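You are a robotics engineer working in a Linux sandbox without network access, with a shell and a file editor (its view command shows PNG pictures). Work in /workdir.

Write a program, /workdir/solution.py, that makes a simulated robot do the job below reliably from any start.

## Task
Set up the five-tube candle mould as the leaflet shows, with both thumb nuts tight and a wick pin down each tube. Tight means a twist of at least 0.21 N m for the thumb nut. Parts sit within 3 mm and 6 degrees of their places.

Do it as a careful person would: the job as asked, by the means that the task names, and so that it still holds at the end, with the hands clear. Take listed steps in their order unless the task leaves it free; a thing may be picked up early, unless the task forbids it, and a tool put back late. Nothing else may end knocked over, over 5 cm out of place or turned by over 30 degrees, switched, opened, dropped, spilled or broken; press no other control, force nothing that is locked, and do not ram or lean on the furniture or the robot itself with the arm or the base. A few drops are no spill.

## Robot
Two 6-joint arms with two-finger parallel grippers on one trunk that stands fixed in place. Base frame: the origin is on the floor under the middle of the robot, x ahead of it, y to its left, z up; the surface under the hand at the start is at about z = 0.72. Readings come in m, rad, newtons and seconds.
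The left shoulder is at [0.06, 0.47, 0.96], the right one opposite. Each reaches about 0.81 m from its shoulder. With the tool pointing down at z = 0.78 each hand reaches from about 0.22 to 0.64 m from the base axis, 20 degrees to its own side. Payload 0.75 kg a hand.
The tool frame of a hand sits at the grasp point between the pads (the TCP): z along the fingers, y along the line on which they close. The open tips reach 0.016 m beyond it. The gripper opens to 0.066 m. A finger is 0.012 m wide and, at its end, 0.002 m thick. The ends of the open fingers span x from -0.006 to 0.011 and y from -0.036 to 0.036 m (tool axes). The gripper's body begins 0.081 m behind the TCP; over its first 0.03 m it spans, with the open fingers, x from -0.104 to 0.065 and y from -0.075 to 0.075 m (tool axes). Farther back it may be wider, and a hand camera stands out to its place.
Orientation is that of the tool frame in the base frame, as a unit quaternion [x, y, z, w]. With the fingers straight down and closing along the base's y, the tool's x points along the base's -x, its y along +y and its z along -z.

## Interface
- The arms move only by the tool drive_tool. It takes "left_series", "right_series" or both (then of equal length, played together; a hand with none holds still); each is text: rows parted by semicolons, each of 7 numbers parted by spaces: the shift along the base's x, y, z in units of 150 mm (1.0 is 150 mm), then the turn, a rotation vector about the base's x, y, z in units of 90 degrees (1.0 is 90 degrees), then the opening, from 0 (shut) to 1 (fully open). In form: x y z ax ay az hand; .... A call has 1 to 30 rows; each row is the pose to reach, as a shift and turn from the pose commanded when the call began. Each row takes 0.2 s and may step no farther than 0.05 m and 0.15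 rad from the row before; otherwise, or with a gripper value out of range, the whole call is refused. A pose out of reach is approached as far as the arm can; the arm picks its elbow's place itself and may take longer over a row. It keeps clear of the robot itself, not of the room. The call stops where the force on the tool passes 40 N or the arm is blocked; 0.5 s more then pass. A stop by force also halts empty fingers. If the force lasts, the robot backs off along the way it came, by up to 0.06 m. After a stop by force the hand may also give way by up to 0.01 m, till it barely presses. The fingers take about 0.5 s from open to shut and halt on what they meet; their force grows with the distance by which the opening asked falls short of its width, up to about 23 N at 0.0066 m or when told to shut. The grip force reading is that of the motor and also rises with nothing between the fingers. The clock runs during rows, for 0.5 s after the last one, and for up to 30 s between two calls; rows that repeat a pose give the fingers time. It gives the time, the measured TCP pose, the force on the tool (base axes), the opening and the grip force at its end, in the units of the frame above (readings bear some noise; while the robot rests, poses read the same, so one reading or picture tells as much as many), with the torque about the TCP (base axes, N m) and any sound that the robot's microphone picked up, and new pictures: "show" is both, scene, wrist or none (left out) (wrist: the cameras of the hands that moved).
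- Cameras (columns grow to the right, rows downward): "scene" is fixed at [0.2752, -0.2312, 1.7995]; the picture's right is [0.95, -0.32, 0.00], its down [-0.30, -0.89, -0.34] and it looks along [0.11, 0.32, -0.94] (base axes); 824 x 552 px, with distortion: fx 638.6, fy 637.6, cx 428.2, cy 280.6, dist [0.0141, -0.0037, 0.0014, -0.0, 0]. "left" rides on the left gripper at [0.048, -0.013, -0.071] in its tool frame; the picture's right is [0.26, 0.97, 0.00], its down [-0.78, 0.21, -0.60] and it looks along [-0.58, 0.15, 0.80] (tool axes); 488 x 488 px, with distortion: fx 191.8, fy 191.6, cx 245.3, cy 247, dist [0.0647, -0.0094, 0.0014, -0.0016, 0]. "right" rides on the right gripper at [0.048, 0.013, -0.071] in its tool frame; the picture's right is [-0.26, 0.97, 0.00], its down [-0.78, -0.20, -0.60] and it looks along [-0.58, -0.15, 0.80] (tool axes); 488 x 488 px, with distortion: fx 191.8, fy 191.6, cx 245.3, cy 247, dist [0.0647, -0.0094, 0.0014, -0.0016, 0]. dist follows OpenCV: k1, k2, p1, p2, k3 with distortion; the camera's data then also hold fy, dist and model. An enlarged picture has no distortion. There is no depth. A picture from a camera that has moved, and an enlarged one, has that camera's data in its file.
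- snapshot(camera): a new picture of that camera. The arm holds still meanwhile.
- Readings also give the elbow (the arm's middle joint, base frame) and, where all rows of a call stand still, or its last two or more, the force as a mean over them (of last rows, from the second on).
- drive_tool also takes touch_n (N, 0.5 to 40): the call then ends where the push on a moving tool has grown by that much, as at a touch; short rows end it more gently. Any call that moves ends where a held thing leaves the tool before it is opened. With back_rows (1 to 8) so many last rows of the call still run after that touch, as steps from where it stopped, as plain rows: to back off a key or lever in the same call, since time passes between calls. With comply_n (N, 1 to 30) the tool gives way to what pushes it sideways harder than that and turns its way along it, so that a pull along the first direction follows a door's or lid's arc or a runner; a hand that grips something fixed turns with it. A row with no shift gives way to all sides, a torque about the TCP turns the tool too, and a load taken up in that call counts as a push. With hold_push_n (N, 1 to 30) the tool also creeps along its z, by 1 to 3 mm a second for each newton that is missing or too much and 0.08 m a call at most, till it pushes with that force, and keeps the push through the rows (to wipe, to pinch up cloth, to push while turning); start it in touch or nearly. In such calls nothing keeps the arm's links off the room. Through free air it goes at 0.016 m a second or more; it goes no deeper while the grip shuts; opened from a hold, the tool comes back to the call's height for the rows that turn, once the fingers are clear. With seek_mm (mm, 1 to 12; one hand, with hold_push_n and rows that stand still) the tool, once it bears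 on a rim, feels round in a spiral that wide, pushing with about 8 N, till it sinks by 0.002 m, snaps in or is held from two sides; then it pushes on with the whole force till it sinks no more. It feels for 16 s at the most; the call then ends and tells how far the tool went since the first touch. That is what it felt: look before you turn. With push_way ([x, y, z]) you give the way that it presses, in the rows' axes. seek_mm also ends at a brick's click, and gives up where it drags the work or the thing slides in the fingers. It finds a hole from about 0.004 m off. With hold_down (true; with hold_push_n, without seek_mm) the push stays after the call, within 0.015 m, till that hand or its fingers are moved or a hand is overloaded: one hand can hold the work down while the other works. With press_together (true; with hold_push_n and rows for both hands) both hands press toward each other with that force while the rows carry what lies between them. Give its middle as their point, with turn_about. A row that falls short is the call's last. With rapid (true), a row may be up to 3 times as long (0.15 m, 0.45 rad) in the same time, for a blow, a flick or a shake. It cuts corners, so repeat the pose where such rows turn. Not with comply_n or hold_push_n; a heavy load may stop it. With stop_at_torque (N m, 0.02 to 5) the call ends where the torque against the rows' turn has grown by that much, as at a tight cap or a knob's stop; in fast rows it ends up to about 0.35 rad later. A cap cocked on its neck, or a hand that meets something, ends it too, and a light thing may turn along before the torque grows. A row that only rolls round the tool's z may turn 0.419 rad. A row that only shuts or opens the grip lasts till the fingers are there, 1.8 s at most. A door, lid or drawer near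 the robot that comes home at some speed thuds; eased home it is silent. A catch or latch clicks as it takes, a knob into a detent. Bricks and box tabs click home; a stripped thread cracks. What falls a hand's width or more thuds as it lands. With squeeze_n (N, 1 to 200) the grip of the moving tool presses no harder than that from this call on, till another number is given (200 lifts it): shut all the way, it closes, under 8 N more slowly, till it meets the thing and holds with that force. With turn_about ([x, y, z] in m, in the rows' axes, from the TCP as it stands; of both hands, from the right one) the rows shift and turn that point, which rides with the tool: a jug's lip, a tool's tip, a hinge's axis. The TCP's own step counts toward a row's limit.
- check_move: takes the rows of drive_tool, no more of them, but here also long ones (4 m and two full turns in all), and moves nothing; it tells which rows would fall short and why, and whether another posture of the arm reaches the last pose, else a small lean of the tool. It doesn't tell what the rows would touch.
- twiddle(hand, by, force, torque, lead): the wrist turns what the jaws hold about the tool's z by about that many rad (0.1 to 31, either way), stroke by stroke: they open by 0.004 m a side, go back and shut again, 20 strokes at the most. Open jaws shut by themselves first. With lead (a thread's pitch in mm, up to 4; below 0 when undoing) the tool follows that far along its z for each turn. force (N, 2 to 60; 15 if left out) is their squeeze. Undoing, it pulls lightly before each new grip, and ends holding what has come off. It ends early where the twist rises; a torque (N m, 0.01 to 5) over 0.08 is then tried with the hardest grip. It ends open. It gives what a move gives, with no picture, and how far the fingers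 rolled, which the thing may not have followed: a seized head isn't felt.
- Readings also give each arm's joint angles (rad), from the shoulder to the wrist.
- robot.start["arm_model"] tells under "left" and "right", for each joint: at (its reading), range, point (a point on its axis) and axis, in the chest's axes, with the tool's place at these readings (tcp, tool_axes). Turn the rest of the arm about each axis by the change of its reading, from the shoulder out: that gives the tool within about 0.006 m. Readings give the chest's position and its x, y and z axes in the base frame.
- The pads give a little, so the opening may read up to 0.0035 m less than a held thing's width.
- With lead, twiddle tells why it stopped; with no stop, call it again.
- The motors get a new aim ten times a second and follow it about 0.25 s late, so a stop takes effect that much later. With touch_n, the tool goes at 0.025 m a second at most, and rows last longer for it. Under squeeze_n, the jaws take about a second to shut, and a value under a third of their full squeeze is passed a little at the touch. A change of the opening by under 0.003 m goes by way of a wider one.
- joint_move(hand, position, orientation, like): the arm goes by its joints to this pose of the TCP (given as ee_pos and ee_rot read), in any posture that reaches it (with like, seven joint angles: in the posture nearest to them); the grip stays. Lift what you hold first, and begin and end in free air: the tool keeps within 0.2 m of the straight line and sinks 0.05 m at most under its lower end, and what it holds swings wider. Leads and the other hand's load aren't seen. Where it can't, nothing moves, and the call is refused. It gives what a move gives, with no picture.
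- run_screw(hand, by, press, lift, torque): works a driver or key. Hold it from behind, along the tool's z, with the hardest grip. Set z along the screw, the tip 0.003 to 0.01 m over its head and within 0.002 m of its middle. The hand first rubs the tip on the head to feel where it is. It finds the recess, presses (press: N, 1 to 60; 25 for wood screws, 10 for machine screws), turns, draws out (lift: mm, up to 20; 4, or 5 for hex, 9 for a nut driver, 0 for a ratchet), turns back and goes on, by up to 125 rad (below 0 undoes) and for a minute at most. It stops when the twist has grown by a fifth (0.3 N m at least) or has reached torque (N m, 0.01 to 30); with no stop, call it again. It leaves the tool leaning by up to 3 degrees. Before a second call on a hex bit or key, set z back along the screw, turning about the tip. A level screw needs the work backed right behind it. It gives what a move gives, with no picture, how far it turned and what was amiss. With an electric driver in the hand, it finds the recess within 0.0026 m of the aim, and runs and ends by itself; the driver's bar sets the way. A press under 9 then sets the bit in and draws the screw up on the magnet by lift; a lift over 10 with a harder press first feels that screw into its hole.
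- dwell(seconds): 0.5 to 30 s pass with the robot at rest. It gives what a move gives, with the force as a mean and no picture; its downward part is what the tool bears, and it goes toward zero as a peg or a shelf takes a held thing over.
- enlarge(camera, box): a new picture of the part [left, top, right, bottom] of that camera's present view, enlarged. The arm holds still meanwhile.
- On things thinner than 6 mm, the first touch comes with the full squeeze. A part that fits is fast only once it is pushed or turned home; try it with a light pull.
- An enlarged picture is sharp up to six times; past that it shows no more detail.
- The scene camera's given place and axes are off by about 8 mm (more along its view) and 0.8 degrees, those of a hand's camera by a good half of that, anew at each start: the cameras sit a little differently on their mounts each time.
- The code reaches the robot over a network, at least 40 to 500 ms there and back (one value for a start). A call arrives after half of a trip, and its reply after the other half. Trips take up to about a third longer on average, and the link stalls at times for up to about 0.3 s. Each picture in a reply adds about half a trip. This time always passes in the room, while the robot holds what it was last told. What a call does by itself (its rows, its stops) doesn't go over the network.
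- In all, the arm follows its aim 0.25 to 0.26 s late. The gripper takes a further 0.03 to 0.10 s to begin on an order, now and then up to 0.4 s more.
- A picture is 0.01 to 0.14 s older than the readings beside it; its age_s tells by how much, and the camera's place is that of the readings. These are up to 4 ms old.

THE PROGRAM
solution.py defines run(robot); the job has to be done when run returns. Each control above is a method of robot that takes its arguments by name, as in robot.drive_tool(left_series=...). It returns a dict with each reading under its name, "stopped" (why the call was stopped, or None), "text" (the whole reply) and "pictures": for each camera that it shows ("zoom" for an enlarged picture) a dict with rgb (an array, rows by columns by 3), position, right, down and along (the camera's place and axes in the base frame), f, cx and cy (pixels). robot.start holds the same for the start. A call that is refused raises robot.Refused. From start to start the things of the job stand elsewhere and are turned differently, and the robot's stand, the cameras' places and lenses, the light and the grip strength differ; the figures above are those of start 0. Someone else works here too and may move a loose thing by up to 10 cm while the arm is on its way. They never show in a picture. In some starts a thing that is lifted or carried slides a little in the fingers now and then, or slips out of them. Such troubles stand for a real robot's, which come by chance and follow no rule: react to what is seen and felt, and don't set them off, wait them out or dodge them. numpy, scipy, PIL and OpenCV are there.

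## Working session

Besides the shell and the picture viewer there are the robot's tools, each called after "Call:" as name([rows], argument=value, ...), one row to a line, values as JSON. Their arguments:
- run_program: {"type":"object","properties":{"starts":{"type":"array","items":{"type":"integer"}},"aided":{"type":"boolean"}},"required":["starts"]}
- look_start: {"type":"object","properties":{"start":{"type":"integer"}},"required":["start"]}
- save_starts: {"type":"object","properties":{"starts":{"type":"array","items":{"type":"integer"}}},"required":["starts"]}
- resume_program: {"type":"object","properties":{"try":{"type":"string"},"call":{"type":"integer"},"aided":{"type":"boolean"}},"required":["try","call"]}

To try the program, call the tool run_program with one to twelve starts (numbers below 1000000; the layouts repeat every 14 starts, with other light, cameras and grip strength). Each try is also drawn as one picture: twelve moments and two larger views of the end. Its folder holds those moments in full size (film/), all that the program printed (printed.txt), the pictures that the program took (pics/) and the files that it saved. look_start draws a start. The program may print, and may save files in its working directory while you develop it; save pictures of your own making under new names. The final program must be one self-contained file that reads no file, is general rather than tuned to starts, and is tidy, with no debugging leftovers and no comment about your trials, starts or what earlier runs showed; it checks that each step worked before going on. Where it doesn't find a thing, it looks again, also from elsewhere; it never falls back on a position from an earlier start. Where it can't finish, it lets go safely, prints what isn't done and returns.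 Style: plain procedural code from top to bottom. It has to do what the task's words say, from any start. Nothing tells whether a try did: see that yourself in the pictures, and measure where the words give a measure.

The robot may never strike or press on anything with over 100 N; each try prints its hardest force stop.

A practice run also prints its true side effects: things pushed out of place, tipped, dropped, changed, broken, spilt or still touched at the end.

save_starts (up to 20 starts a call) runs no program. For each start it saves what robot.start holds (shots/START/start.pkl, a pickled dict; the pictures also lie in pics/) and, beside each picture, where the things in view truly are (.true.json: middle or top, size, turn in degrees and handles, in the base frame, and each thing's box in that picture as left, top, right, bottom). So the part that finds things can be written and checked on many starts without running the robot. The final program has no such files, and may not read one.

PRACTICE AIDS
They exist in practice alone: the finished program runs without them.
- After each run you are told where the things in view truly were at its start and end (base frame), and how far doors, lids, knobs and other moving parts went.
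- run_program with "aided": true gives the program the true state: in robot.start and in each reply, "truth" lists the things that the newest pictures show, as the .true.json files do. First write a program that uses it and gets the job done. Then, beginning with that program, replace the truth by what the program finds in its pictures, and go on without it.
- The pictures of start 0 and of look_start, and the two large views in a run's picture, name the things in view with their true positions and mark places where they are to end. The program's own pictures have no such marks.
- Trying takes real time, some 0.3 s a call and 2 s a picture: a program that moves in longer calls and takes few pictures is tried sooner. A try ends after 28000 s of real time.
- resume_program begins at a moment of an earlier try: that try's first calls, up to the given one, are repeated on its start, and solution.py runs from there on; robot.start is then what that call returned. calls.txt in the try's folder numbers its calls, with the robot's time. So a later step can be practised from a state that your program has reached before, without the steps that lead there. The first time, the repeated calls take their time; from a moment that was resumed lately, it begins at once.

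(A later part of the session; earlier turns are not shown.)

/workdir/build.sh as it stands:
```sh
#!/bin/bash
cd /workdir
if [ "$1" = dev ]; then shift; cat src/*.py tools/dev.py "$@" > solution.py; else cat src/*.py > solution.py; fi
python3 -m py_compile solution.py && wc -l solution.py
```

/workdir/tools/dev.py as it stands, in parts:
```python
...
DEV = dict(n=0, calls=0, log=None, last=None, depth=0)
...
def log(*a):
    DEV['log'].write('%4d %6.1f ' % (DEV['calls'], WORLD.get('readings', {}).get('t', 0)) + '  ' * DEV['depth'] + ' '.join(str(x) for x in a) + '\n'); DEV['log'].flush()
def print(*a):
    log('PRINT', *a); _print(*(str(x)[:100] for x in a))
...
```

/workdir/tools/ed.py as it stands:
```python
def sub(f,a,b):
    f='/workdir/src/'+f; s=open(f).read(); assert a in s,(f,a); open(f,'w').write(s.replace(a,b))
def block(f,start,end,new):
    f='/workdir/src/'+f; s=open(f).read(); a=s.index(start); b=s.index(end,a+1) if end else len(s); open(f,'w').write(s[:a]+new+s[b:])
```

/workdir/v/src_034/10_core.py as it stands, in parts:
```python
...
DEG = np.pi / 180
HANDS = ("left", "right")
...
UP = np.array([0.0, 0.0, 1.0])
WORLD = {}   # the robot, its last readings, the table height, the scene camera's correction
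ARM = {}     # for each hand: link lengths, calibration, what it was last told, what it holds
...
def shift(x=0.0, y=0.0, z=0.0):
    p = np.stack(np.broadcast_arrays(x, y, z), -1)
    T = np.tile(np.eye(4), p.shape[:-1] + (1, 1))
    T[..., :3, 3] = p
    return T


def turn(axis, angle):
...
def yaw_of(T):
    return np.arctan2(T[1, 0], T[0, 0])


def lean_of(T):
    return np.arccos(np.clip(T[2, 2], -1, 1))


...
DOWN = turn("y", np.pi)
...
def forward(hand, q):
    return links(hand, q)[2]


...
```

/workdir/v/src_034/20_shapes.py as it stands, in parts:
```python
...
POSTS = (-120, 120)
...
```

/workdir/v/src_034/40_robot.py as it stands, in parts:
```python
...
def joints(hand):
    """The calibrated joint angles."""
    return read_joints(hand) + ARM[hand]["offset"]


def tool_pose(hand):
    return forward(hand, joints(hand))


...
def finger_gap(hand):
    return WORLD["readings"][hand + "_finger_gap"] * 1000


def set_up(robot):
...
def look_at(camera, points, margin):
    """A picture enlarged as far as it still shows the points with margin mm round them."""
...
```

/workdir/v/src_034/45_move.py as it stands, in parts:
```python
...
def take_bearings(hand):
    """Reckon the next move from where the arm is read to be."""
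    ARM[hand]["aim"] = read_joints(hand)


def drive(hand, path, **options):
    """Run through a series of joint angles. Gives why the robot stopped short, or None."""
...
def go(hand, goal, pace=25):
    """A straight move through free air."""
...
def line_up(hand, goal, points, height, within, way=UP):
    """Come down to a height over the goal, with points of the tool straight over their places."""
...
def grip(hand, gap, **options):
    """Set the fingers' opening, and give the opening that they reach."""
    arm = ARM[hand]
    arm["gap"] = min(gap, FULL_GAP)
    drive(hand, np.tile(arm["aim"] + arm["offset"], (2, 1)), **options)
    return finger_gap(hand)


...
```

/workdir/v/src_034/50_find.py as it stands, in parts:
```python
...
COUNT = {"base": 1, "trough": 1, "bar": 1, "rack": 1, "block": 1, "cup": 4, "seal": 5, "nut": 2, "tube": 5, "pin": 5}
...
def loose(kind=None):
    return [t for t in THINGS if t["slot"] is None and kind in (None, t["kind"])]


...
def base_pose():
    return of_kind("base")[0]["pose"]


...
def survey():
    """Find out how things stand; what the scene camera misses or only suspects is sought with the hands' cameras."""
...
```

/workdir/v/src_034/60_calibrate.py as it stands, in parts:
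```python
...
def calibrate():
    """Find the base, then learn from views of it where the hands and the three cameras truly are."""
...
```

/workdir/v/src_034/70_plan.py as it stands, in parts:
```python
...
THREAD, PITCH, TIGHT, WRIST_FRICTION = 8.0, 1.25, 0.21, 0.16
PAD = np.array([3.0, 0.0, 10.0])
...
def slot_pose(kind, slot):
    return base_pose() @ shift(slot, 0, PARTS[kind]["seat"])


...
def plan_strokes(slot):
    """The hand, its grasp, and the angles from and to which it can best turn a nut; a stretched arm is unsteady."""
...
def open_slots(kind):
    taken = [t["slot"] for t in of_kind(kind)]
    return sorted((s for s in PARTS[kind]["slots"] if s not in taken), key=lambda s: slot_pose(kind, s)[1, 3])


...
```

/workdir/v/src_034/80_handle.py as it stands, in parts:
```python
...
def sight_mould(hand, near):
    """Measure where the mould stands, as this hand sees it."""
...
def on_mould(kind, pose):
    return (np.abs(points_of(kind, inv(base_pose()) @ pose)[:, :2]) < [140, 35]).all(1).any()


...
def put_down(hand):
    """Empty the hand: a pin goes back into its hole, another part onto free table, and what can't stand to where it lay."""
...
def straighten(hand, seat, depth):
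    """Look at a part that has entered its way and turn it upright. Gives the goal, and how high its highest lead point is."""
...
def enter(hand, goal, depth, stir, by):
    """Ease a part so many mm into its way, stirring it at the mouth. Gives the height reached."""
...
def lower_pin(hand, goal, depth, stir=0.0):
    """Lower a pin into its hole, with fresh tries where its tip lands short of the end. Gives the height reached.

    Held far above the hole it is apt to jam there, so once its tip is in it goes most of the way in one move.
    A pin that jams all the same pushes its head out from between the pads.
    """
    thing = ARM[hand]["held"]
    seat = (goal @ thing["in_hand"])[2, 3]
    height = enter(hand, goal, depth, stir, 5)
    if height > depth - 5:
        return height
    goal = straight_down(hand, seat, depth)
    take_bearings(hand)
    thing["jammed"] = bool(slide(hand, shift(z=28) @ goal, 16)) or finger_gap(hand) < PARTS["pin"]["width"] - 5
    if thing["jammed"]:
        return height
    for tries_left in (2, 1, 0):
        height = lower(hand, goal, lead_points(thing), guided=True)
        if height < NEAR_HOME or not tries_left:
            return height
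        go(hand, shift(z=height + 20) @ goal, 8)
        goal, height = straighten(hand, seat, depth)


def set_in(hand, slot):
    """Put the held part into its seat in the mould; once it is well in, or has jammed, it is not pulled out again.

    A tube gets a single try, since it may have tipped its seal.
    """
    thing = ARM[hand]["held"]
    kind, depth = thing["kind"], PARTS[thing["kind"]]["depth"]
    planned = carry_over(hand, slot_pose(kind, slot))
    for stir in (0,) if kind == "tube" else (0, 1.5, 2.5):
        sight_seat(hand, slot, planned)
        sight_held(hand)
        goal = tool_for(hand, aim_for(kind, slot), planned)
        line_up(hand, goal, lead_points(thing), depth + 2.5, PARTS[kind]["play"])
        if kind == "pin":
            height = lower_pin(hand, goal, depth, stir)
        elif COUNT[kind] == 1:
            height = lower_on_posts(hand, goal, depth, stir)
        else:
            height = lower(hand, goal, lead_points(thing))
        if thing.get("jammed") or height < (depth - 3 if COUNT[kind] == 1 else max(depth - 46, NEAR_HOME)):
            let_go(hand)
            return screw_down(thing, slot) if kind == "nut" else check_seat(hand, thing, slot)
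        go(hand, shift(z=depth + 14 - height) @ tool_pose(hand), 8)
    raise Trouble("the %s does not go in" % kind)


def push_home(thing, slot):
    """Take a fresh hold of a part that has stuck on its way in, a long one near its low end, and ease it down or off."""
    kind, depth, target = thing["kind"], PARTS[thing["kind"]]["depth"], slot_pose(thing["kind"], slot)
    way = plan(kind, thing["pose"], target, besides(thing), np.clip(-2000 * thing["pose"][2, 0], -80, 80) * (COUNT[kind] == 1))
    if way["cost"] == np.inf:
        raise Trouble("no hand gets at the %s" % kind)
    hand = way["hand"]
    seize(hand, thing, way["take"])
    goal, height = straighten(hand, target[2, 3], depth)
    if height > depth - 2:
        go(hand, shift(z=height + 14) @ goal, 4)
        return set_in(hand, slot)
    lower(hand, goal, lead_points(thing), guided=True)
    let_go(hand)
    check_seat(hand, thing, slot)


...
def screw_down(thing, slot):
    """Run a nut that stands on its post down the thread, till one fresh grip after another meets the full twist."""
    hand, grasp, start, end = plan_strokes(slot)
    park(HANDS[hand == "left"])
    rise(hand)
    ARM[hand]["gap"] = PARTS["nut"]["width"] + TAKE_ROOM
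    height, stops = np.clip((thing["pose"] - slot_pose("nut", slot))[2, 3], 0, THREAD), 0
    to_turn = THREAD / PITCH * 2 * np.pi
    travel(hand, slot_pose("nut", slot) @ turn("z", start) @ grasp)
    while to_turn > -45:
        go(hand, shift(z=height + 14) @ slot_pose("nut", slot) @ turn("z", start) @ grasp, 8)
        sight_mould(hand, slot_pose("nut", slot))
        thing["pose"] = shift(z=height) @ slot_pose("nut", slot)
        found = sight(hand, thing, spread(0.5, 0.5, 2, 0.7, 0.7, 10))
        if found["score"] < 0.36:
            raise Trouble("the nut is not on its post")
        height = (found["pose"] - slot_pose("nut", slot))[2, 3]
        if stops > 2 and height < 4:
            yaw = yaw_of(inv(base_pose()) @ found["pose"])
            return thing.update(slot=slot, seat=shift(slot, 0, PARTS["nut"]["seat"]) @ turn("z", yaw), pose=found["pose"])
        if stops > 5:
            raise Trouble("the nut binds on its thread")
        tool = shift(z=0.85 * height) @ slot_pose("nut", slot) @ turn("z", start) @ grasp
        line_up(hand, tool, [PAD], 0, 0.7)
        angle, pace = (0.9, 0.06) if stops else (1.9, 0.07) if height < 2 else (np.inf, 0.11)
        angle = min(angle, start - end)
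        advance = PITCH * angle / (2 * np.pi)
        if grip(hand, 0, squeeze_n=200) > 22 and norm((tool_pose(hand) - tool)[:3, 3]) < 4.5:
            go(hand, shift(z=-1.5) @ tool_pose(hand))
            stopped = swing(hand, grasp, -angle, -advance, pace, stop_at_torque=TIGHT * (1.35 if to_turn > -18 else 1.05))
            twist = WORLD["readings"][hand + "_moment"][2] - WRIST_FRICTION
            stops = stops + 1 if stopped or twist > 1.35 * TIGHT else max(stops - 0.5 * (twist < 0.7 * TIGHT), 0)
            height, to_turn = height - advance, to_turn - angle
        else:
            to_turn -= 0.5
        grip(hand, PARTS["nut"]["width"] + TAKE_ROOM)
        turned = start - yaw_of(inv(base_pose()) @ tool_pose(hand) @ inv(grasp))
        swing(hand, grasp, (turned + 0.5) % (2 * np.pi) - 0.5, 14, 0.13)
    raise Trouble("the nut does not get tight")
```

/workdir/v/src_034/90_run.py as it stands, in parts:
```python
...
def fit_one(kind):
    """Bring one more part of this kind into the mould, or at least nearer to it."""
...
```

```bash
cd /workdir; cat > /tmp/e.py <<'E'
exec(open('/workdir/tools/ed.py').read())
f='80_handle.py'
sub(f,'''        go(hand, shift(z=depth + 14 - height) @ tool_pose(hand), 8)
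''','''        go(hand, shift(z=depth + (34 if COUNT[kind] == 1 else 18) - height) @ tool_pose(hand), 8)
''')
sub(f,'''        go(hand, shift(z=height + 14) @ goal, 4)
''','''        go(hand, shift(z=height + 24) @ goal, 4)
''')
sub(f,'''    A pin that jams all the same pushes its head out from between the pads.
    """
    thing = ARM[hand]["held"]
    seat = (goal @ thing["in_hand"])[2, 3]
    height = enter(hand, goal, depth, stir, 5)
    if height > depth - 5:
        return height
''','''    A pin that was slow to enter may only have turned in the fingers, and is looked at first.
    One that jams all the same pushes its head out from between the pads.
    """
    thing, began = ARM[hand]["held"], WORLD["readings"]["t"]
    seat = (goal @ thing["in_hand"])[2, 3]
    height = enter(hand, goal, depth, stir, 5)
    if height <= depth - 5 and WORLD["readings"]["t"] > began + 7:
        enter(hand, goal, depth, 0, 9)
        height = straighten(hand, seat, depth)[1]
    if height > depth - 5:
        return height
''')
sub(f,'''    """Run a nut that stands on its post down the thread, till one fresh grip after another meets the full twist."""
''','''    """Run a nut that stands on its post down the thread, till one fresh grip after another meets the full twist.

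    Where the pads slip on it before that, the twist asked is lowered to little more than what makes it tight.
    """
''')
sub(f,'''    height, stops = np.clip((thing["pose"] - slot_pose("nut", slot))[2, 3], 0, THREAD), 0
    to_turn = THREAD / PITCH * 2 * np.pi
''','''    height = np.clip((thing["pose"] - slot_pose("nut", slot))[2, 3], 0, THREAD)
    to_turn, stops, slips = THREAD / PITCH * 2 * np.pi, 0, min(WORLD["setbacks"], 1)
''')
sub(f,'''(0.9, 0.06) if stops else''','''(0.9, 0.06) if stops or slips else''')
sub(f,'''            stopped = swing(hand, grasp, -angle, -advance, pace, stop_at_torque=TIGHT * (1.35 if to_turn > -18 else 1.05))
            twist = WORLD["readings"][hand + "_moment"][2] - WRIST_FRICTION
            stops = stops + 1 if stopped or twist > 1.35 * TIGHT else max(stops - 0.5 * (twist < 0.7 * TIGHT), 0)
''','''            asked = TIGHT * (1.35 if to_turn > -18 and slips < 2 else 1.05)
            stopped = swing(hand, grasp, -angle, -advance, pace, stop_at_torque=asked)
            twist, slid_off = WORLD["readings"][hand + "_moment"][2] - WRIST_FRICTION, finger_gap(hand) < 22
            if stopped and not slid_off or twist > asked:
                stops += 1
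            elif slid_off or twist > 0.7 * TIGHT:
                stops, slips = stops + 0.3, slips + 1
            else:
                stops, slips = max(stops - 0.5, 0), max(slips - 0.5, 0)
''')
E
python3 /tmp/e.py
cat > exp/e13.py <<'E'
def nut_yaw(slot):
    p = slot_pose('nut', slot)[:3, 3]
    for cam in (DEV.get('h', 'right'), 'scene'):
        look_at(cam, p + 8 * UP, 8)
        for u in WORLD['readings'].get('truth') or ():
            if 'nut' in u['name'] and norm(np.array(u['centre'][:2]) * 1000 - p[:2]) < 40:
                return u['yaw'], u['centre'][2], round(yaw_of(base_pose()) / DEG)
    log('NOTRUTH', [u['name'] for u in WORLD['readings'].get('truth') or ()])
_swing = swing
def swing(hand, grasp, angle, rise, pace, **o):
    r = _swing(hand, grasp, angle, rise, pace, **o)
    if 'slot' in DEV:
        if o: DEV['last'] = 'ang %.1f ask %.2f Mz %.2f %s' % (angle, o['stop_at_torque'], WORLD['readings'][hand + '_moment'][2], ('T' if 'torque' in r else 'L') if r else '-')
        elif DEV['last']: log('STROKE', DEV['last'], nut_yaw(DEV['slot'])); DEV['last'] = None
    return r
def probe(slot):
    hand, grasp, start, end = plan_strokes(slot); mid = (start + end) / 2
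    log('FINAL', nut_yaw(slot))
    def get(a):
        go(hand, shift(z=14) @ slot_pose('nut', slot) @ turn('z', a) @ grasp, 8); sight_mould(hand, slot_pose('nut', slot))
        line_up(hand, slot_pose('nut', slot) @ turn('z', a) @ grasp, [PAD], 0, 0.7); grip(hand, 0, squeeze_n=200)
    def off():
        grip(hand, 41.5); go(hand, shift(z=14) @ tool_pose(hand))
    for i in range(2):
        get(mid - 0.45); _swing(hand, grasp, 0.9, 0, 0.06); off(); log('UNDONE', nut_yaw(slot))
    for i in range(4):
        get(mid + 0.3)
        for j in range(5):
            take_bearings(hand); q = joints(hand); s = np.sign(yaw_of(forward(hand, q + [0, 0, 0, 0, 0, .01]) @ inv(forward(hand, q))))
            drive(hand, np.array([q - [0, 0, 0, 0, 0, s * k] for k in (0.04, 0.08, 0.12)]))
            M = np.array(WORLD['readings'][hand + '_moment']); z = tool_pose(hand)[:3, 2]
            log('PROBE', i, 'Mroll %.2f g %.1f' % (-M @ z, finger_gap(hand)), nut_yaw(slot))
        off()
def main(robot):
    t0 = time.time(); set_up(robot); calibrate(); survey()
    for kind in ('trough', 'bar', 'nut'):
        for i in range(6):
            if time.time() - t0 > 1900: return
            try:
                for h in HANDS:
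                    if ARM[h]['held']: put_down(h)
                if kind != 'nut':
                    if open_slots(kind): fit_one(kind)
                    continue
                slot = DEV.setdefault('slot', max(POSTS, key=lambda s: lean_of(plan_strokes(s)[1] @ DOWN)))
                globals()['open_slots'], keep = (lambda k, f=open_slots: [s for s in f(k) if k != 'nut' or s == slot]), open_slots
                try:
                    best = min(loose('nut'), key=lambda t: -9 * on_mould('nut', t['pose']) + t['pose'][0, 3] / 1000)
                    for t in loose('nut'):
                        if t is not best: t['kind'] = 'seal'
                    fit_one('nut')
                finally: globals()['open_slots'] = keep
                if slot not in open_slots('nut'):
                    del DEV['slot']; return probe(slot)
            except Trouble as e:
                print('Setback', e)
                if kind == 'nut' and 'slot' not in DEV: return
                survey()
        if open_slots(kind): return
E
./build.sh dev exp/e13.py; python3 tools/pins.py 018 021 023 028 034 | awk '{split($1,a,"start"); print a[2], a[2]%14, $2}' | awk '{f=substr($3,2)+0; if(f<=23) printf "%s(L%s,%s) ", $1,$2,$3}'; echo; python3 tools/strokes.py 021 023 028 034 | awk '$2>=8' | cut -c1-120
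```

```text
2376 solution.py
29(L1,f20) 33(L5,f22) 60(L4,f20) 63(L7,f22) 69(L13,f20) 101(L3,f22) 108(L10,f23) 109(L11,f22) 99(L1,f22) 110(L12,f18) 114(L2,f21) 116(L4,f20) 117(L5,f22) 
021_56 32 1.9 n19 free 0.14/0.28 | T T T
021_60 12 3.0 n13 free 0.14/0.16 | 38 T T T
023_69 16 2.4 n17 free 0.16/0.27 | T 40 T T
023_70 32 1.6 n24 free 0.15/0.19 | T T 21 48 65 L L L
023_70 36 1.4 n0 free 0.08/0.08 | L L T 57 46 57 T T 56 52 36 T 48 48 60 31 50 43 T 61 42 31
023_70 40 1.0 n3 free 0.06/0.16 | 35 13 7 T 25 28 11 T 32 35 23 L 22 22 18 19 11 T T 13 5 30
023_70 40 1.0 n3 free 0.27/0.28 | T T 40 39 29 T T
023_74 16 2.4 n16 free 0.15/0.18 | T T L T
028_88 16 2.4 n16 free 0.13/0.17 | T 45 T
028_98 32 1.6 n23 free 0.14/0.20 | 36 L T 26 53
34_111 16 2.4 n17 free 0.18/0.20 | T 44 7 46
34_112 32 1.6 n24 free 0.15/0.18 | 42 T T T
34_116 16 2.4 n17 free 0.12/0.21 | L 33 35 28 34 32 29 L 36 35 L
34_116 16 2.4 n0 free -0.08/-0.08 | L
34_116 20 2.3 n0 free -0.04/-0.04 | L T 9 T
```

Call:
run_program(starts=[116,60,69,70,98,110,111], aided=true)

```text
start 116: the program ran to its end; ended at 1147 s after 556 calls; force stops 0; side effects: none; picture: runs/035_start116/film.png
truly, at the start (base frame, m): mould base middle [0.343, 0.101, 0.794], turned 120.0 degrees; tip seal middle [0.679, 0.368, 0.735], turned 83.0 degrees; mould tube middle [0.375, 0.284, 0.76], turned -39.0 degrees; wick pin middle [0.468, -0.195, 0.785], turned -75.0 degrees; tip seal middle [0.43, 0.451, 0.735], turned 73.0 degrees; mould tube middle [0.482, 0.241, 0.76], turned -53.0 degrees; wick pin middle [0.481, -0.243, 0.785], turned -75.0 degrees; tip seal middle [0.362, 0.356, 0.735], turned -170.0 degrees; mould tube middle [0.534, 0.426, 0.76], turned -101.0 degrees; wick pin middle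 [0.495, -0.291, 0.785], turned -75.0 degrees; tip seal middle [0.285, 0.384, 0.735], turned 118.0 degrees; mould tube middle [0.447, 0.321, 0.76], turned 92.0 degrees; wick pin middle [0.523, -0.206, 0.785], turned -75.0 degrees; tip seal middle [0.415, 0.392, 0.735], turned 56.0 degrees; mould tube middle [0.473, 0.389, 0.76], turned -159.0 degrees; wick pin middle [0.536, -0.254, 0.785], turned -75.0 degrees
truly, at the end (base frame, m): mould base middle [0.354, 0.117, 0.794], turned 127.0 degrees; tip seal middle [0.679, 0.368, 0.735], turned 83.0 degrees; mould tube middle [0.375, 0.284, 0.76], turned -39.0 degrees; wick pin middle [0.468, -0.195, 0.785], turned -75.0 degrees; tip seal middle [0.43, 0.451, 0.735], turned 73.0 degrees; mould tube middle [0.482, 0.241, 0.76], turned -53.0 degrees; wick pin middle [0.481, -0.243, 0.785], turned -75.0 degrees; tip seal middle [0.362, 0.356, 0.735], turned -170.0 degrees; mould tube middle [0.534, 0.426, 0.76], turned -101.0 degrees; wick pin middle [0.495, -0.291, 0.785], turned -75.0 degrees; tip seal middle [0.285, 0.384, 0.735], turned 118.0 degrees; mould tube middle [0.447, 0.321, 0.76], turned 92.0 degrees; wick pin middle [0.523, -0.206, 0.785], turned -75.0 degrees; tip seal middle [0.415, 0.392, 0.735], turned 56.0 degrees; mould tube middle [0.473, 0.389, 0.76], turned -159.0 degrees; wick pin middle [0.536, -0.254, 0.785], turned -75.0 degrees
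Setback the bar is not where it was
Setback the left arm is held back
real 1077 cpu 177 sim 1146

start 60: the program ran to its end; ended at 747 s after 470 calls; force stops 0; side effects: none; picture: runs/035_start60/film.png
truly, at the start (base frame, m): mould base middle [0.342, 0.101, 0.794], turned 120.0 degrees; tip seal middle [0.679, 0.368, 0.735], turned 83.0 degrees; mould tube middle [0.375, 0.284, 0.76], turned -39.0 degrees; wick pin middle [0.468, -0.195, 0.785], turned -75.0 degrees; tip seal middle [0.429, 0.451, 0.735], turned 73.0 degrees; mould tube middle [0.482, 0.241, 0.76], turned -53.0 degrees; wick pin middle [0.481, -0.243, 0.785], turned -75.0 degrees; tip seal middle [0.362, 0.356, 0.735], turned -170.0 degrees; mould tube middle [0.534, 0.426, 0.76], turned -101.0 degrees; wick pin middle [0.495, -0.291, 0.785], turned -75.0 degrees; tip seal middle [0.285, 0.385, 0.735], turned 118.0 degrees; mould tube middle [0.447, 0.321, 0.76], turned 92.0 degrees; wick pin middle [0.523, -0.206, 0.785], turned -75.0 degrees; tip seal middle [0.414, 0.393, 0.735], turned 56.0 degrees; mould tube middle [0.473, 0.39, 0.76], turned -159.0 degrees; wick pin middle [0.536, -0.254, 0.785], turned -75.0 degrees
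truly, at the end (base frame, m): mould base middle [0.345, 0.102, 0.794], turned 121.0 degrees; tip seal middle [0.679, 0.368, 0.735], turned 83.0 degrees; mould tube middle [0.375, 0.284, 0.76], turned -39.0 degrees; tip seal middle [0.429, 0.451, 0.735], turned 73.0 degrees; mould tube middle [0.482, 0.241, 0.76], turned -53.0 degrees; tip seal middle [0.362, 0.356, 0.735], turned -170.0 degrees; mould tube middle [0.534, 0.426, 0.76], turned -101.0 degrees; wick pin middle [0.495, -0.291, 0.785], turned -75.0 degrees; tip seal middle [0.285, 0.385, 0.735], turned 118.0 degrees; mould tube middle [0.447, 0.321, 0.76], turned 92.0 degrees; tip seal middle [0.414, 0.393, 0.735], turned 56.0 degrees; mould tube middle [0.473, 0.39, 0.76], turned -159.0 degrees; wick pin middle [0.536, -0.254, 0.785], turned -75.0 degrees; pouring trough middle [0.344, 0.102, 0.834], turned 121.0 degrees; pin guide middle [0.344, 0.102, 0.844], turned -59.0 degrees; thumb nut middle [0.407, -0.001, 0.862], turned 19.0 degrees
Setback the left arm is held back
real 817 cpu 113 sim 747

start 69: the program ran to its end; ended at 762 s after 547 calls; force stops 0; side effects: none; picture: runs/035_start69/film.png
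truly, at the start (base frame, m): mould base middle [0.44, 0.106, 0.794], turned -97.0 degrees; tip seal middle [0.661, 0.43, 0.735], turned -25.0 degrees; mould tube middle [0.268, 0.359, 0.76], turned -126.0 degrees; wick pin middle [0.531, -0.133, 0.785], turned -72.0 degrees; tip seal middle [0.352, 0.26, 0.735], turned 103.0 degrees; mould tube middle [0.297, 0.265, 0.76], turned 147.0 degrees; wick pin middle [0.547, -0.181, 0.785], turned -72.0 degrees; tip seal middle [0.291, 0.072, 0.735], turned 123.0 degrees; mould tube middle [0.482, 0.413, 0.76], turned 100.0 degrees; wick pin middle [0.562, -0.229, 0.785], turned -72.0 degrees; tip seal middle [0.239, 0.31, 0.735], turned 78.0 degrees; mould tube middle [0.434, 0.353, 0.76], turned 175.0 degrees; wick pin middle [0.587, -0.142, 0.785], turned -72.0 degrees; tip seal middle [0.455, 0.523, 0.735], turned 161.0 degrees; mould tube middle [0.74, 0.46, 0.76], turned -75.0 degrees; wick pin middle [0.602, -0.19, 0.785], turned -72.0 degrees
truly, at the end (base frame, m): mould base middle [0.443, 0.108, 0.794], turned -96.0 degrees; tip seal middle [0.661, 0.43, 0.735], turned -25.0 degrees; mould tube middle [0.268, 0.359, 0.76], turned -126.0 degrees; wick pin middle [0.531, -0.133, 0.785], turned -72.0 degrees; tip seal middle [0.352, 0.26, 0.735], turned 103.0 degrees; mould tube middle [0.297, 0.265, 0.76], turned 147.0 degrees; wick pin middle [0.547, -0.181, 0.785], turned -72.0 degrees; tip seal middle [0.291, 0.072, 0.735], turned 123.0 degrees; mould tube middle [0.482, 0.413, 0.76], turned 100.0 degrees; wick pin middle [0.562, -0.229, 0.785], turned -72.0 degrees; tip seal middle [0.239, 0.31, 0.735], turned 78.0 degrees; mould tube middle [0.434, 0.353, 0.76], turned 175.0 degrees; wick pin middle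 [0.587, -0.142, 0.785], turned -72.0 degrees; tip seal middle [0.455, 0.523, 0.735], turned 161.0 degrees; mould tube middle [0.74, 0.46, 0.76], turned -75.0 degrees; wick pin middle [0.602, -0.19, 0.785], turned -72.0 degrees
real 875 cpu 104 sim 762

start 70: the program ran to its end; ended at 1099 s after 700 calls; force stops 0; side effects: none; picture: runs/035_start70/film.png
truly, at the start (base frame, m): mould base middle [0.51, 0.097, 0.794], turned -89.0 degrees; tip seal middle [0.51, 0.387, 0.735], turned 94.0 degrees; mould tube middle [0.714, 0.343, 0.76], turned -38.0 degrees; wick pin middle [0.524, -0.13, 0.785], turned -73.0 degrees; tip seal middle [0.25, 0.338, 0.735], turned 48.0 degrees; mould tube middle [0.699, 0.148, 0.76], turned 11.0 degrees; wick pin middle [0.539, -0.178, 0.785], turned -73.0 degrees; tip seal middle [0.521, 0.505, 0.735], turned -43.0 degrees; mould tube middle [0.383, 0.104, 0.76], turned 86.0 degrees; wick pin middle [0.554, -0.226, 0.785], turned -73.0 degrees; tip seal middle [0.696, 0.512, 0.735], turned 121.0 degrees; mould tube middle [0.421, 0.162, 0.76], turned -114.0 degrees; wick pin middle [0.579, -0.139, 0.785], turned -73.0 degrees; tip seal middle [0.315, 0.288, 0.735], turned -57.0 degrees; mould tube middle [0.392, 0.255, 0.76], turned 150.0 degrees; wick pin middle [0.594, -0.187, 0.785], turned -73.0 degrees
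truly, at the end (base frame, m): mould base middle [0.511, 0.097, 0.794], turned -89.0 degrees; tip seal middle [0.51, 0.387, 0.735], turned 94.0 degrees; mould tube middle [0.714, 0.343, 0.76], turned -38.0 degrees; wick pin middle [0.524, -0.13, 0.785], turned -73.0 degrees; tip seal middle [0.25, 0.338, 0.735], turned 48.0 degrees; mould tube middle [0.699, 0.148, 0.76], turned 11.0 degrees; wick pin middle [0.539, -0.178, 0.785], turned -73.0 degrees; tip seal middle [0.521, 0.505, 0.735], turned -43.0 degrees; mould tube middle [0.383, 0.104, 0.76], turned 86.0 degrees; wick pin middle [0.554, -0.226, 0.785], turned -73.0 degrees; tip seal middle [0.696, 0.512, 0.735], turned 121.0 degrees; mould tube middle [0.421, 0.162, 0.76], turned -114.0 degrees; wick pin middle [0.579, -0.139, 0.785], turned -73.0 degrees; tip seal middle [0.315, 0.288, 0.735], turned -57.0 degrees; mould tube middle [0.392, 0.255, 0.76], turned 150.0 degrees; wick pin middle [0.594, -0.187, 0.785], turned -73.0 degrees
Setback the trough has left the fingers
real 1112 cpu 102 sim 1098

start 98: the program ran to its end; ended at 974 s after 689 calls; force stops 0; side effects: none; picture: runs/035_start98/film.png
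truly, at the start (base frame, m): mould base middle [0.51, 0.097, 0.794], turned -89.0 degrees; tip seal middle [0.51, 0.387, 0.735], turned 94.0 degrees; mould tube middle [0.714, 0.343, 0.76], turned -38.0 degrees; wick pin middle [0.524, -0.13, 0.785], turned -73.0 degrees; tip seal middle [0.25, 0.338, 0.735], turned 48.0 degrees; mould tube middle [0.699, 0.148, 0.76], turned 11.0 degrees; wick pin middle [0.539, -0.178, 0.785], turned -73.0 degrees; tip seal middle [0.521, 0.505, 0.735], turned -43.0 degrees; mould tube middle [0.383, 0.104, 0.76], turned 86.0 degrees; wick pin middle [0.554, -0.226, 0.785], turned -73.0 degrees; tip seal middle [0.696, 0.512, 0.735], turned 121.0 degrees; mould tube middle [0.421, 0.162, 0.76], turned -114.0 degrees; wick pin middle [0.579, -0.139, 0.785], turned -73.0 degrees; tip seal middle [0.315, 0.288, 0.735], turned -57.0 degrees; mould tube middle [0.392, 0.255, 0.76], turned 150.0 degrees; wick pin middle [0.594, -0.187, 0.785], turned -73.0 degrees
truly, at the end (base frame, m): mould base middle [0.51, 0.097, 0.794], turned -89.0 degrees; tip seal middle [0.51, 0.387, 0.735], turned 94.0 degrees; mould tube middle [0.714, 0.343, 0.76], turned -38.0 degrees; wick pin middle [0.524, -0.13, 0.785], turned -73.0 degrees; tip seal middle [0.25, 0.338, 0.735], turned 48.0 degrees; mould tube middle [0.699, 0.148, 0.76], turned 11.0 degrees; wick pin middle [0.539, -0.178, 0.785], turned -73.0 degrees; tip seal middle [0.521, 0.505, 0.735], turned -43.0 degrees; mould tube middle [0.383, 0.104, 0.76], turned 86.0 degrees; wick pin middle [0.554, -0.226, 0.785], turned -73.0 degrees; tip seal middle [0.696, 0.512, 0.735], turned 121.0 degrees; mould tube middle [0.421, 0.162, 0.76], turned -114.0 degrees; wick pin middle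 [0.579, -0.139, 0.785], turned -73.0 degrees; tip seal middle [0.315, 0.288, 0.735], turned -57.0 degrees; mould tube middle [0.392, 0.255, 0.76], turned 150.0 degrees; wick pin middle [0.594, -0.187, 0.785], turned -73.0 degrees
real 988 cpu 92 sim 974

start 110: the program ran to its end; ended at 956 s after 376 calls; force stops 0; side effects: none; picture: runs/035_start110/film.png
truly, at the start (base frame, m): mould base middle [0.46, 0.059, 0.794], turned -91.0 degrees; tip seal middle [0.439, 0.496, 0.735], turned 3.0 degrees; mould tube middle [0.27, 0.109, 0.76], turned -166.0 degrees; wick pin middle [0.517, -0.19, 0.785], turned -66.0 degrees; tip seal middle [0.338, 0.138, 0.735], turned -5.0 degrees; mould tube middle [0.441, 0.344, 0.76], turned -107.0 degrees; wick pin middle [0.538, -0.235, 0.785], turned -66.0 degrees; tip seal middle [0.345, 0.213, 0.735], turned -52.0 degrees; mould tube middle [0.296, -0.011, 0.76], turned -3.0 degrees; wick pin middle [0.558, -0.281, 0.785], turned -66.0 degrees; tip seal middle [0.544, 0.5, 0.735], turned 165.0 degrees; mould tube middle [0.357, 0.374, 0.76], turned 97.0 degrees; wick pin middle [0.573, -0.192, 0.785], turned -66.0 degrees; tip seal middle [0.439, 0.416, 0.735], turned -99.0 degrees; mould tube middle [0.289, 0.057, 0.76], turned -62.0 degrees; wick pin middle [0.593, -0.238, 0.785], turned -66.0 degrees
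truly, at the end (base frame, m): mould base middle [0.46, 0.059, 0.794], turned -91.0 degrees; tip seal middle [0.439, 0.496, 0.735], turned 3.0 degrees; mould tube middle [0.27, 0.109, 0.76], turned -166.0 degrees; wick pin middle [0.517, -0.19, 0.785], turned -66.0 degrees; tip seal middle [0.338, 0.138, 0.735], turned -5.0 degrees; mould tube middle [0.441, 0.344, 0.76], turned -107.0 degrees; wick pin middle [0.538, -0.235, 0.785], turned -66.0 degrees; tip seal middle [0.345, 0.213, 0.735], turned -52.0 degrees; mould tube middle [0.296, -0.011, 0.76], turned -3.0 degrees; wick pin middle [0.558, -0.281, 0.785], turned -66.0 degrees; tip seal middle [0.544, 0.5, 0.735], turned 165.0 degrees; mould tube middle [0.357, 0.374, 0.76], turned 97.0 degrees; wick pin middle [0.573, -0.192, 0.785], turned -66.0 degrees; tip seal middle [0.439, 0.416, 0.735], turned -99.0 degrees; mould tube middle [0.289, 0.057, 0.76], turned -62.0 degrees; wick pin middle [0.593, -0.238, 0.785], turned -66.0 degrees
Setback the bar is not where it was
Setback the bar has left the fingers
Setback no bar is in sight
Setback no bar is in sight
Setback no bar is in sight
Setback no bar is in sight
real 1014 cpu 390 sim 953

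start 111: the program ran to its end; ended at 1135 s after 623 calls; force stops 0; side effects: none; picture: runs/035_start111/film.png
truly, at the start (base frame, m): mould base middle [0.44, 0.106, 0.794], turned -97.0 degrees; tip seal middle [0.661, 0.43, 0.735], turned -25.0 degrees; mould tube middle [0.268, 0.359, 0.76], turned -126.0 degrees; wick pin middle [0.531, -0.133, 0.785], turned -72.0 degrees; tip seal middle [0.352, 0.26, 0.735], turned 103.0 degrees; mould tube middle [0.297, 0.265, 0.76], turned 147.0 degrees; wick pin middle [0.547, -0.181, 0.785], turned -72.0 degrees; tip seal middle [0.291, 0.072, 0.735], turned 123.0 degrees; mould tube middle [0.482, 0.413, 0.76], turned 100.0 degrees; wick pin middle [0.562, -0.229, 0.785], turned -72.0 degrees; tip seal middle [0.239, 0.31, 0.735], turned 78.0 degrees; mould tube middle [0.434, 0.353, 0.76], turned 175.0 degrees; wick pin middle [0.587, -0.142, 0.785], turned -72.0 degrees; tip seal middle [0.455, 0.523, 0.735], turned 161.0 degrees; mould tube middle [0.74, 0.46, 0.76], turned -75.0 degrees; wick pin middle [0.602, -0.19, 0.785], turned -72.0 degrees
truly, at the end (base frame, m): mould base middle [0.443, 0.106, 0.794], turned -96.0 degrees; tip seal middle [0.661, 0.43, 0.735], turned -25.0 degrees; mould tube middle [0.268, 0.359, 0.76], turned -126.0 degrees; wick pin middle [0.531, -0.133, 0.785], turned -72.0 degrees; tip seal middle [0.352, 0.26, 0.735], turned 103.0 degrees; mould tube middle [0.297, 0.265, 0.76], turned 147.0 degrees; wick pin middle [0.547, -0.181, 0.785], turned -72.0 degrees; tip seal middle [0.291, 0.072, 0.735], turned 123.0 degrees; mould tube middle [0.482, 0.413, 0.76], turned 100.0 degrees; wick pin middle [0.562, -0.229, 0.785], turned -72.0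 degrees; tip seal middle [0.239, 0.31, 0.735], turned 78.0 degrees; mould tube middle [0.434, 0.353, 0.76], turned 175.0 degrees; wick pin middle [0.587, -0.142, 0.785], turned -72.0 degrees; tip seal middle [0.455, 0.523, 0.735], turned 161.0 degrees; mould tube middle [0.74, 0.46, 0.76], turned -75.0 degrees; wick pin middle [0.602, -0.19, 0.785], turned -72.0 degrees
Setback the trough has left the fingers
Setback the bar is not where it was
real 1076 cpu 150 sim 1135
```

```bash
cd /workdir; for d in runs/035_start*; do echo $d; grep -c STROKE $d/log.txt; grep -E "<plan_strokes" $d/log.txt | tail -1 | cut -c12-; grep -E "STROKE" $d/log.txt | tail -8 | sed 's/.*STROKE//' | tr '\n' ';'; echo; grep -E "FINAL|UNDONE" $d/log.txt | cut -c12- | tr '\n' ' '; echo; grep PROBE $d/log.txt | sed -E 's/.*Mroll (\S+) g \S+ \(([-0-9]+).*/\2:\1/' | tr '\n' ' '; echo; grep NOTRUTH $d/log.txt | head -1 | cut -c1-300; done
```

```text
runs/035_start110
0



runs/035_start111
19
 <plan_strokes (right [-2.8  0.  20.1]/16 0.52 -1.92)
 ang -2.4 ask 0.28 Mz 0.17 - None; ang -2.4 ask 0.28 Mz 0.19 - None; ang -2.4 ask 0.28 Mz 0.21 - None; ang -2.4 ask 0.28 Mz 0.19 - None; ang -1.9 ask 0.28 Mz 0.15 - None; ang -1.9 ask 0.28 Mz -0.15 L None; ang -0.9 ask 0.28 Mz 0.51 - None; ang -0.9 ask 0.28 Mz 0.45 - None;
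 FINAL None  UNDONE None  UNDONE None 
 539 1046.9 PROBE 0 Mroll 0.25 g 26.8 None  542 1049.6 PROBE 0 Mroll 0.21 g 26.3 None  545 1052.2 PROBE 0 Mroll 0.17 g 25.7 None  548 1054.7 PROBE 0 Mroll 0.69 g 25.9 None  551 1057.3 PROBE 0 Mroll 0.66 g 26.7 None  562 1071.6 PROBE 1 Mroll 0.28 g 26.9 None  565 1074.1 PROBE 1 Mroll 0.23 g 26.8 None  568 1076.7 PROBE 1 Mroll 0.24 g 25.8 None  571 1079.2 PROBE 1 Mroll 0.42 g 25.7 None  574 1081.8 PROBE 1 Mroll 0.61 g 26.4 None  585 1096.3 PROBE 2 Mroll 0.37 g 27.0 None  588 1098.8 PROBE 2 Mroll 0.29 g 26.9 None  591 1101.5 PROBE 2 Mroll 0.20 g 25.7 None  594 1104.0 PROBE 2 Mroll 0.50 g 25.5 None  597 1106.6 PROBE 2 Mroll 0.58 g 26.1 None  608 1120.7 PROBE 3 Mroll 0.40 g 26.9 None  611 1123.2 PROBE 3 Mroll 0.11 g 26.5 None  614 1125.8 PROBE 3 Mroll 0.17 g 25.8 None  617 1128.4 PROBE 3 Mroll 0.43 g 25.8 None  620 1131.1 PROBE 3 Mroll 0.66 g 26.2 None 
 253  557.9     NOTRUTH ['mould base', 'tip seal', 'mould tube', 'wick pin', 'tip seal', 'mould tube', 'wick pin', 'tip seal', 'mould tube', 'wick pin', 'tip seal', 'mould tube', 'wick pin', 'tip seal', 'mould tube', 'wick pin']
runs/035_start116
23
 <plan_strokes (left [-0.  0. 20.]/0 5.24 0.35)
 ang -2.4 ask 0.28 Mz 0.20 - None; ang -1.9 ask 0.28 Mz -0.09 L None; ang -0.9 ask 0.28 Mz -0.07 L None; ang -0.9 ask 0.22 Mz 0.31 - None; ang -0.9 ask 0.22 Mz -0.02 L None; ang -0.9 ask 0.22 Mz -0.08 L None; ang -0.9 ask 0.22 Mz -0.07 L None; ang -0.9 ask 0.22 Mz -0.04 L None;
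 FINAL None 

 227  556.1     NOTRUTH ['mould base', 'tip seal', 'mould tube', 'wick pin', 'tip seal', 'mould tube', 'wick pin', 'tip seal', 'mould tube', 'wick pin', 'tip seal', 'mould tube', 'wick pin', 'tip seal', 'mould tube', 'wick pin']
runs/035_start60
21
 <plan_strokes (left [-2.8  0.  20.1]/16 4.19 1.75)
 ang -2.4 ask 0.28 Mz 0.11 - None; ang -2.4 ask 0.28 Mz 0.11 - None; ang -2.4 ask 0.28 Mz 0.20 - None; ang -1.9 ask 0.28 Mz -0.07 L None; ang -0.9 ask 0.28 Mz -0.05 T None; ang -0.9 ask 0.28 Mz 0.13 - None; ang -0.9 ask 0.22 Mz 0.11 - None; ang -0.9 ask 0.22 Mz 0.07 - None;
 FINAL None 

 186  348.0     NOTRUTH ['mould base', 'tip seal', 'mould tube', 'wick pin', 'tip seal', 'mould tube', 'wick pin', 'tip seal', 'mould tube', 'wick pin', 'tip seal', 'mould tube', 'wick pin', 'tip seal', 'mould tube', 'wick pin']
runs/035_start69
19
 <plan_strokes (right [-2.8  0.  20.1]/16 0.35 -1.92)
 ang -2.4 ask 0.28 Mz 0.20 - None; ang -2.4 ask 0.28 Mz 0.15 - None; ang -2.4 ask 0.28 Mz 0.16 - None; ang -2.4 ask 0.28 Mz 0.16 - None; ang -2.4 ask 0.28 Mz 0.46 - None; ang -0.9 ask 0.28 Mz 0.32 - None; ang -0.9 ask 0.28 Mz 0.42 - None; ang -0.9 ask 0.22 Mz -0.25 T None;
 FINAL None  UNDONE None  UNDONE None 
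 462  705.2 PROBE 0 Mroll 0.25 g 26.1 None  465  706.6 PROBE 0 Mroll 0.21 g 25.5 None  468  708.1 PROBE 0 Mroll 0.25 g 25.5 None  471  709.5 PROBE 0 Mroll 0.23 g 25.6 None  474  710.9 PROBE 0 Mroll 0.19 g 26.0 None  485  721.3 PROBE 1 Mroll 0.25 g 26.6 None  488  722.7 PROBE 1 Mroll 0.28 g 26.6 None  491  724.1 PROBE 1 Mroll 0.31 g 26.5 None  494  725.5 PROBE 1 Mroll 0.30 g 26.6 None  497  726.9 PROBE 1 Mroll 0.33 g 26.9 None  507  736.8 PROBE 2 Mroll 0.24 g 27.0 None  510  738.2 PROBE 2 Mroll 0.27 g 27.0 None  513  739.6 PROBE 2 Mroll 0.12 g 26.3 None  516  741.0 PROBE 2 Mroll 0.34 g 25.8 None  519  742.3 PROBE 2 Mroll 0.48 g 26.3 None  532  754.2 PROBE 3 Mroll 0.31 g 27.4 None  535  755.6 PROBE 3 Mroll 0.27 g 27.3 None  538  757.0 PROBE 3 Mroll 0.18 g 26.6 None  541  758.4 PROBE 3 Mroll 0.27 g 25.8 None  544  759.8 PROBE 3 Mroll 0.40 g 26.0 None 
 186  329.3     NOTRUTH ['mould base', 'tip seal', 'mould tube', 'wick pin', 'tip seal', 'mould tube', 'wick pin', 'tip seal', 'mould tube', 'wick pin', 'tip seal', 'mould tube', 'wick pin', 'tip seal', 'mould tube', 'wick pin']
runs/035_start70
27
 <plan_strokes (right [-5.3  0.  19.5]/32 6.11 4.54)
 ang -1.6 ask 0.28 Mz 0.16 - None; ang -1.6 ask 0.28 Mz 0.01 - None; ang -1.6 ask 0.28 Mz 0.12 - None; ang -1.6 ask 0.28 Mz 0.11 - None; ang -1.6 ask 0.28 Mz 0.23 - None; ang -1.6 ask 0.28 Mz -0.05 L None; ang -0.9 ask 0.28 Mz 0.60 - None; ang -0.9 ask 0.28 Mz 0.08 T None;
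 FINAL None  UNDONE None  UNDONE None 
 616 1018.8 PROBE 0 Mroll 0.23 g 25.5 None  619 1021.0 PROBE 0 Mroll 0.48 g 25.5 None  622 1023.3 PROBE 0 Mroll 0.54 g 25.9 None  625 1025.5 PROBE 0 Mroll 0.43 g 26.4 None  628 1027.8 PROBE 0 Mroll 0.64 g 26.8 None  639 1041.0 PROBE 1 Mroll 0.44 g 27.0 None  642 1043.3 PROBE 1 Mroll 0.48 g 27.3 None  645 1045.5 PROBE 1 Mroll 0.50 g 27.8 None  648 1047.8 PROBE 1 Mroll 0.48 g 27.8 None  651 1050.1 PROBE 1 Mroll 0.25 g 27.5 None  661 1062.3 PROBE 2 Mroll 0.71 g 26.0 None  664 1064.6 PROBE 2 Mroll 0.69 g 26.5 None  667 1066.8 PROBE 2 Mroll 0.64 g 26.7 None  670 1069.1 PROBE 2 Mroll 0.57 g 27.6 None  673 1071.3 PROBE 2 Mroll 0.52 g 27.1 None  685 1085.7 PROBE 3 Mroll 0.67 g 25.3 None  688 1087.9 PROBE 3 Mroll 0.77 g 25.5 None  691 1090.2 PROBE 3 Mroll 0.74 g 26.4 None  694 1092.4 PROBE 3 Mroll 0.91 g 26.7 None  697 1094.7 PROBE 3 Mroll 0.94 g 27.4 None 
 232  464.3     NOTRUTH ['mould base', 'tip seal', 'mould tube', 'wick pin', 'tip seal', 'mould tube', 'wick pin', 'tip seal', 'mould tube', 'wick pin', 'tip seal', 'mould tube', 'wick pin', 'tip seal', 'mould tube', 'wick pin']
runs/035_start98
27
 <plan_strokes (right [-5.3  0.  19.5]/32 6.11 4.54)
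 ang -1.6 ask 0.28 Mz 0.15 - None; ang -1.6 ask 0.28 Mz 0.15 - None; ang -1.6 ask 0.28 Mz 0.12 - None; ang -1.6 ask 0.28 Mz 0.19 - None; ang -1.6 ask 0.28 Mz 0.17 - None; ang -1.6 ask 0.28 Mz -0.09 L None; ang -0.9 ask 0.28 Mz 0.56 - None; ang -0.9 ask 0.28 Mz 0.45 - None;
 FINAL None  UNDONE None  UNDONE None 
 604  907.0 PROBE 0 Mroll 0.34 g 25.2 None  607  908.8 PROBE 0 Mroll 0.41 g 25.6 None  610  910.6 PROBE 0 Mroll 0.45 g 25.7 None  613  912.4 PROBE 0 Mroll 0.48 g 26.4 None  616  914.1 PROBE 0 Mroll 0.38 g 26.6 None  627  925.9 PROBE 1 Mroll 0.43 g 27.1 None  630  927.7 PROBE 1 Mroll 0.56 g 27.5 None  633  929.4 PROBE 1 Mroll 0.33 g 27.9 None  636  931.2 PROBE 1 Mroll 0.31 g 27.8 None  639  933.0 PROBE 1 Mroll 0.39 g 27.5 None  650  944.8 PROBE 2 Mroll 0.58 g 26.2 None  653  946.6 PROBE 2 Mroll 0.60 g 26.8 None  656  948.4 PROBE 2 Mroll 0.55 g 27.2 None  659  950.1 PROBE 2 Mroll 0.61 g 27.8 None  662  951.9 PROBE 2 Mroll 0.51 g 25.8 None  674  964.5 PROBE 3 Mroll 0.58 g 25.2 None  677  966.3 PROBE 3 Mroll 0.55 g 26.1 None  680  968.1 PROBE 3 Mroll 0.43 g 26.4 None  683  969.9 PROBE 3 Mroll 0.27 g 26.1 None  686  971.6 PROBE 3 Mroll 0.50 g 25.0 None 
 212  400.3     NOTRUTH ['mould base', 'tip seal', 'mould tube', 'wick pin', 'tip seal', 'mould tube', 'wick pin', 'tip seal', 'mould tube', 'wick pin', 'tip seal', 'mould tube', 'wick pin', 'tip seal', 'mould tube', 'wick pin']
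```

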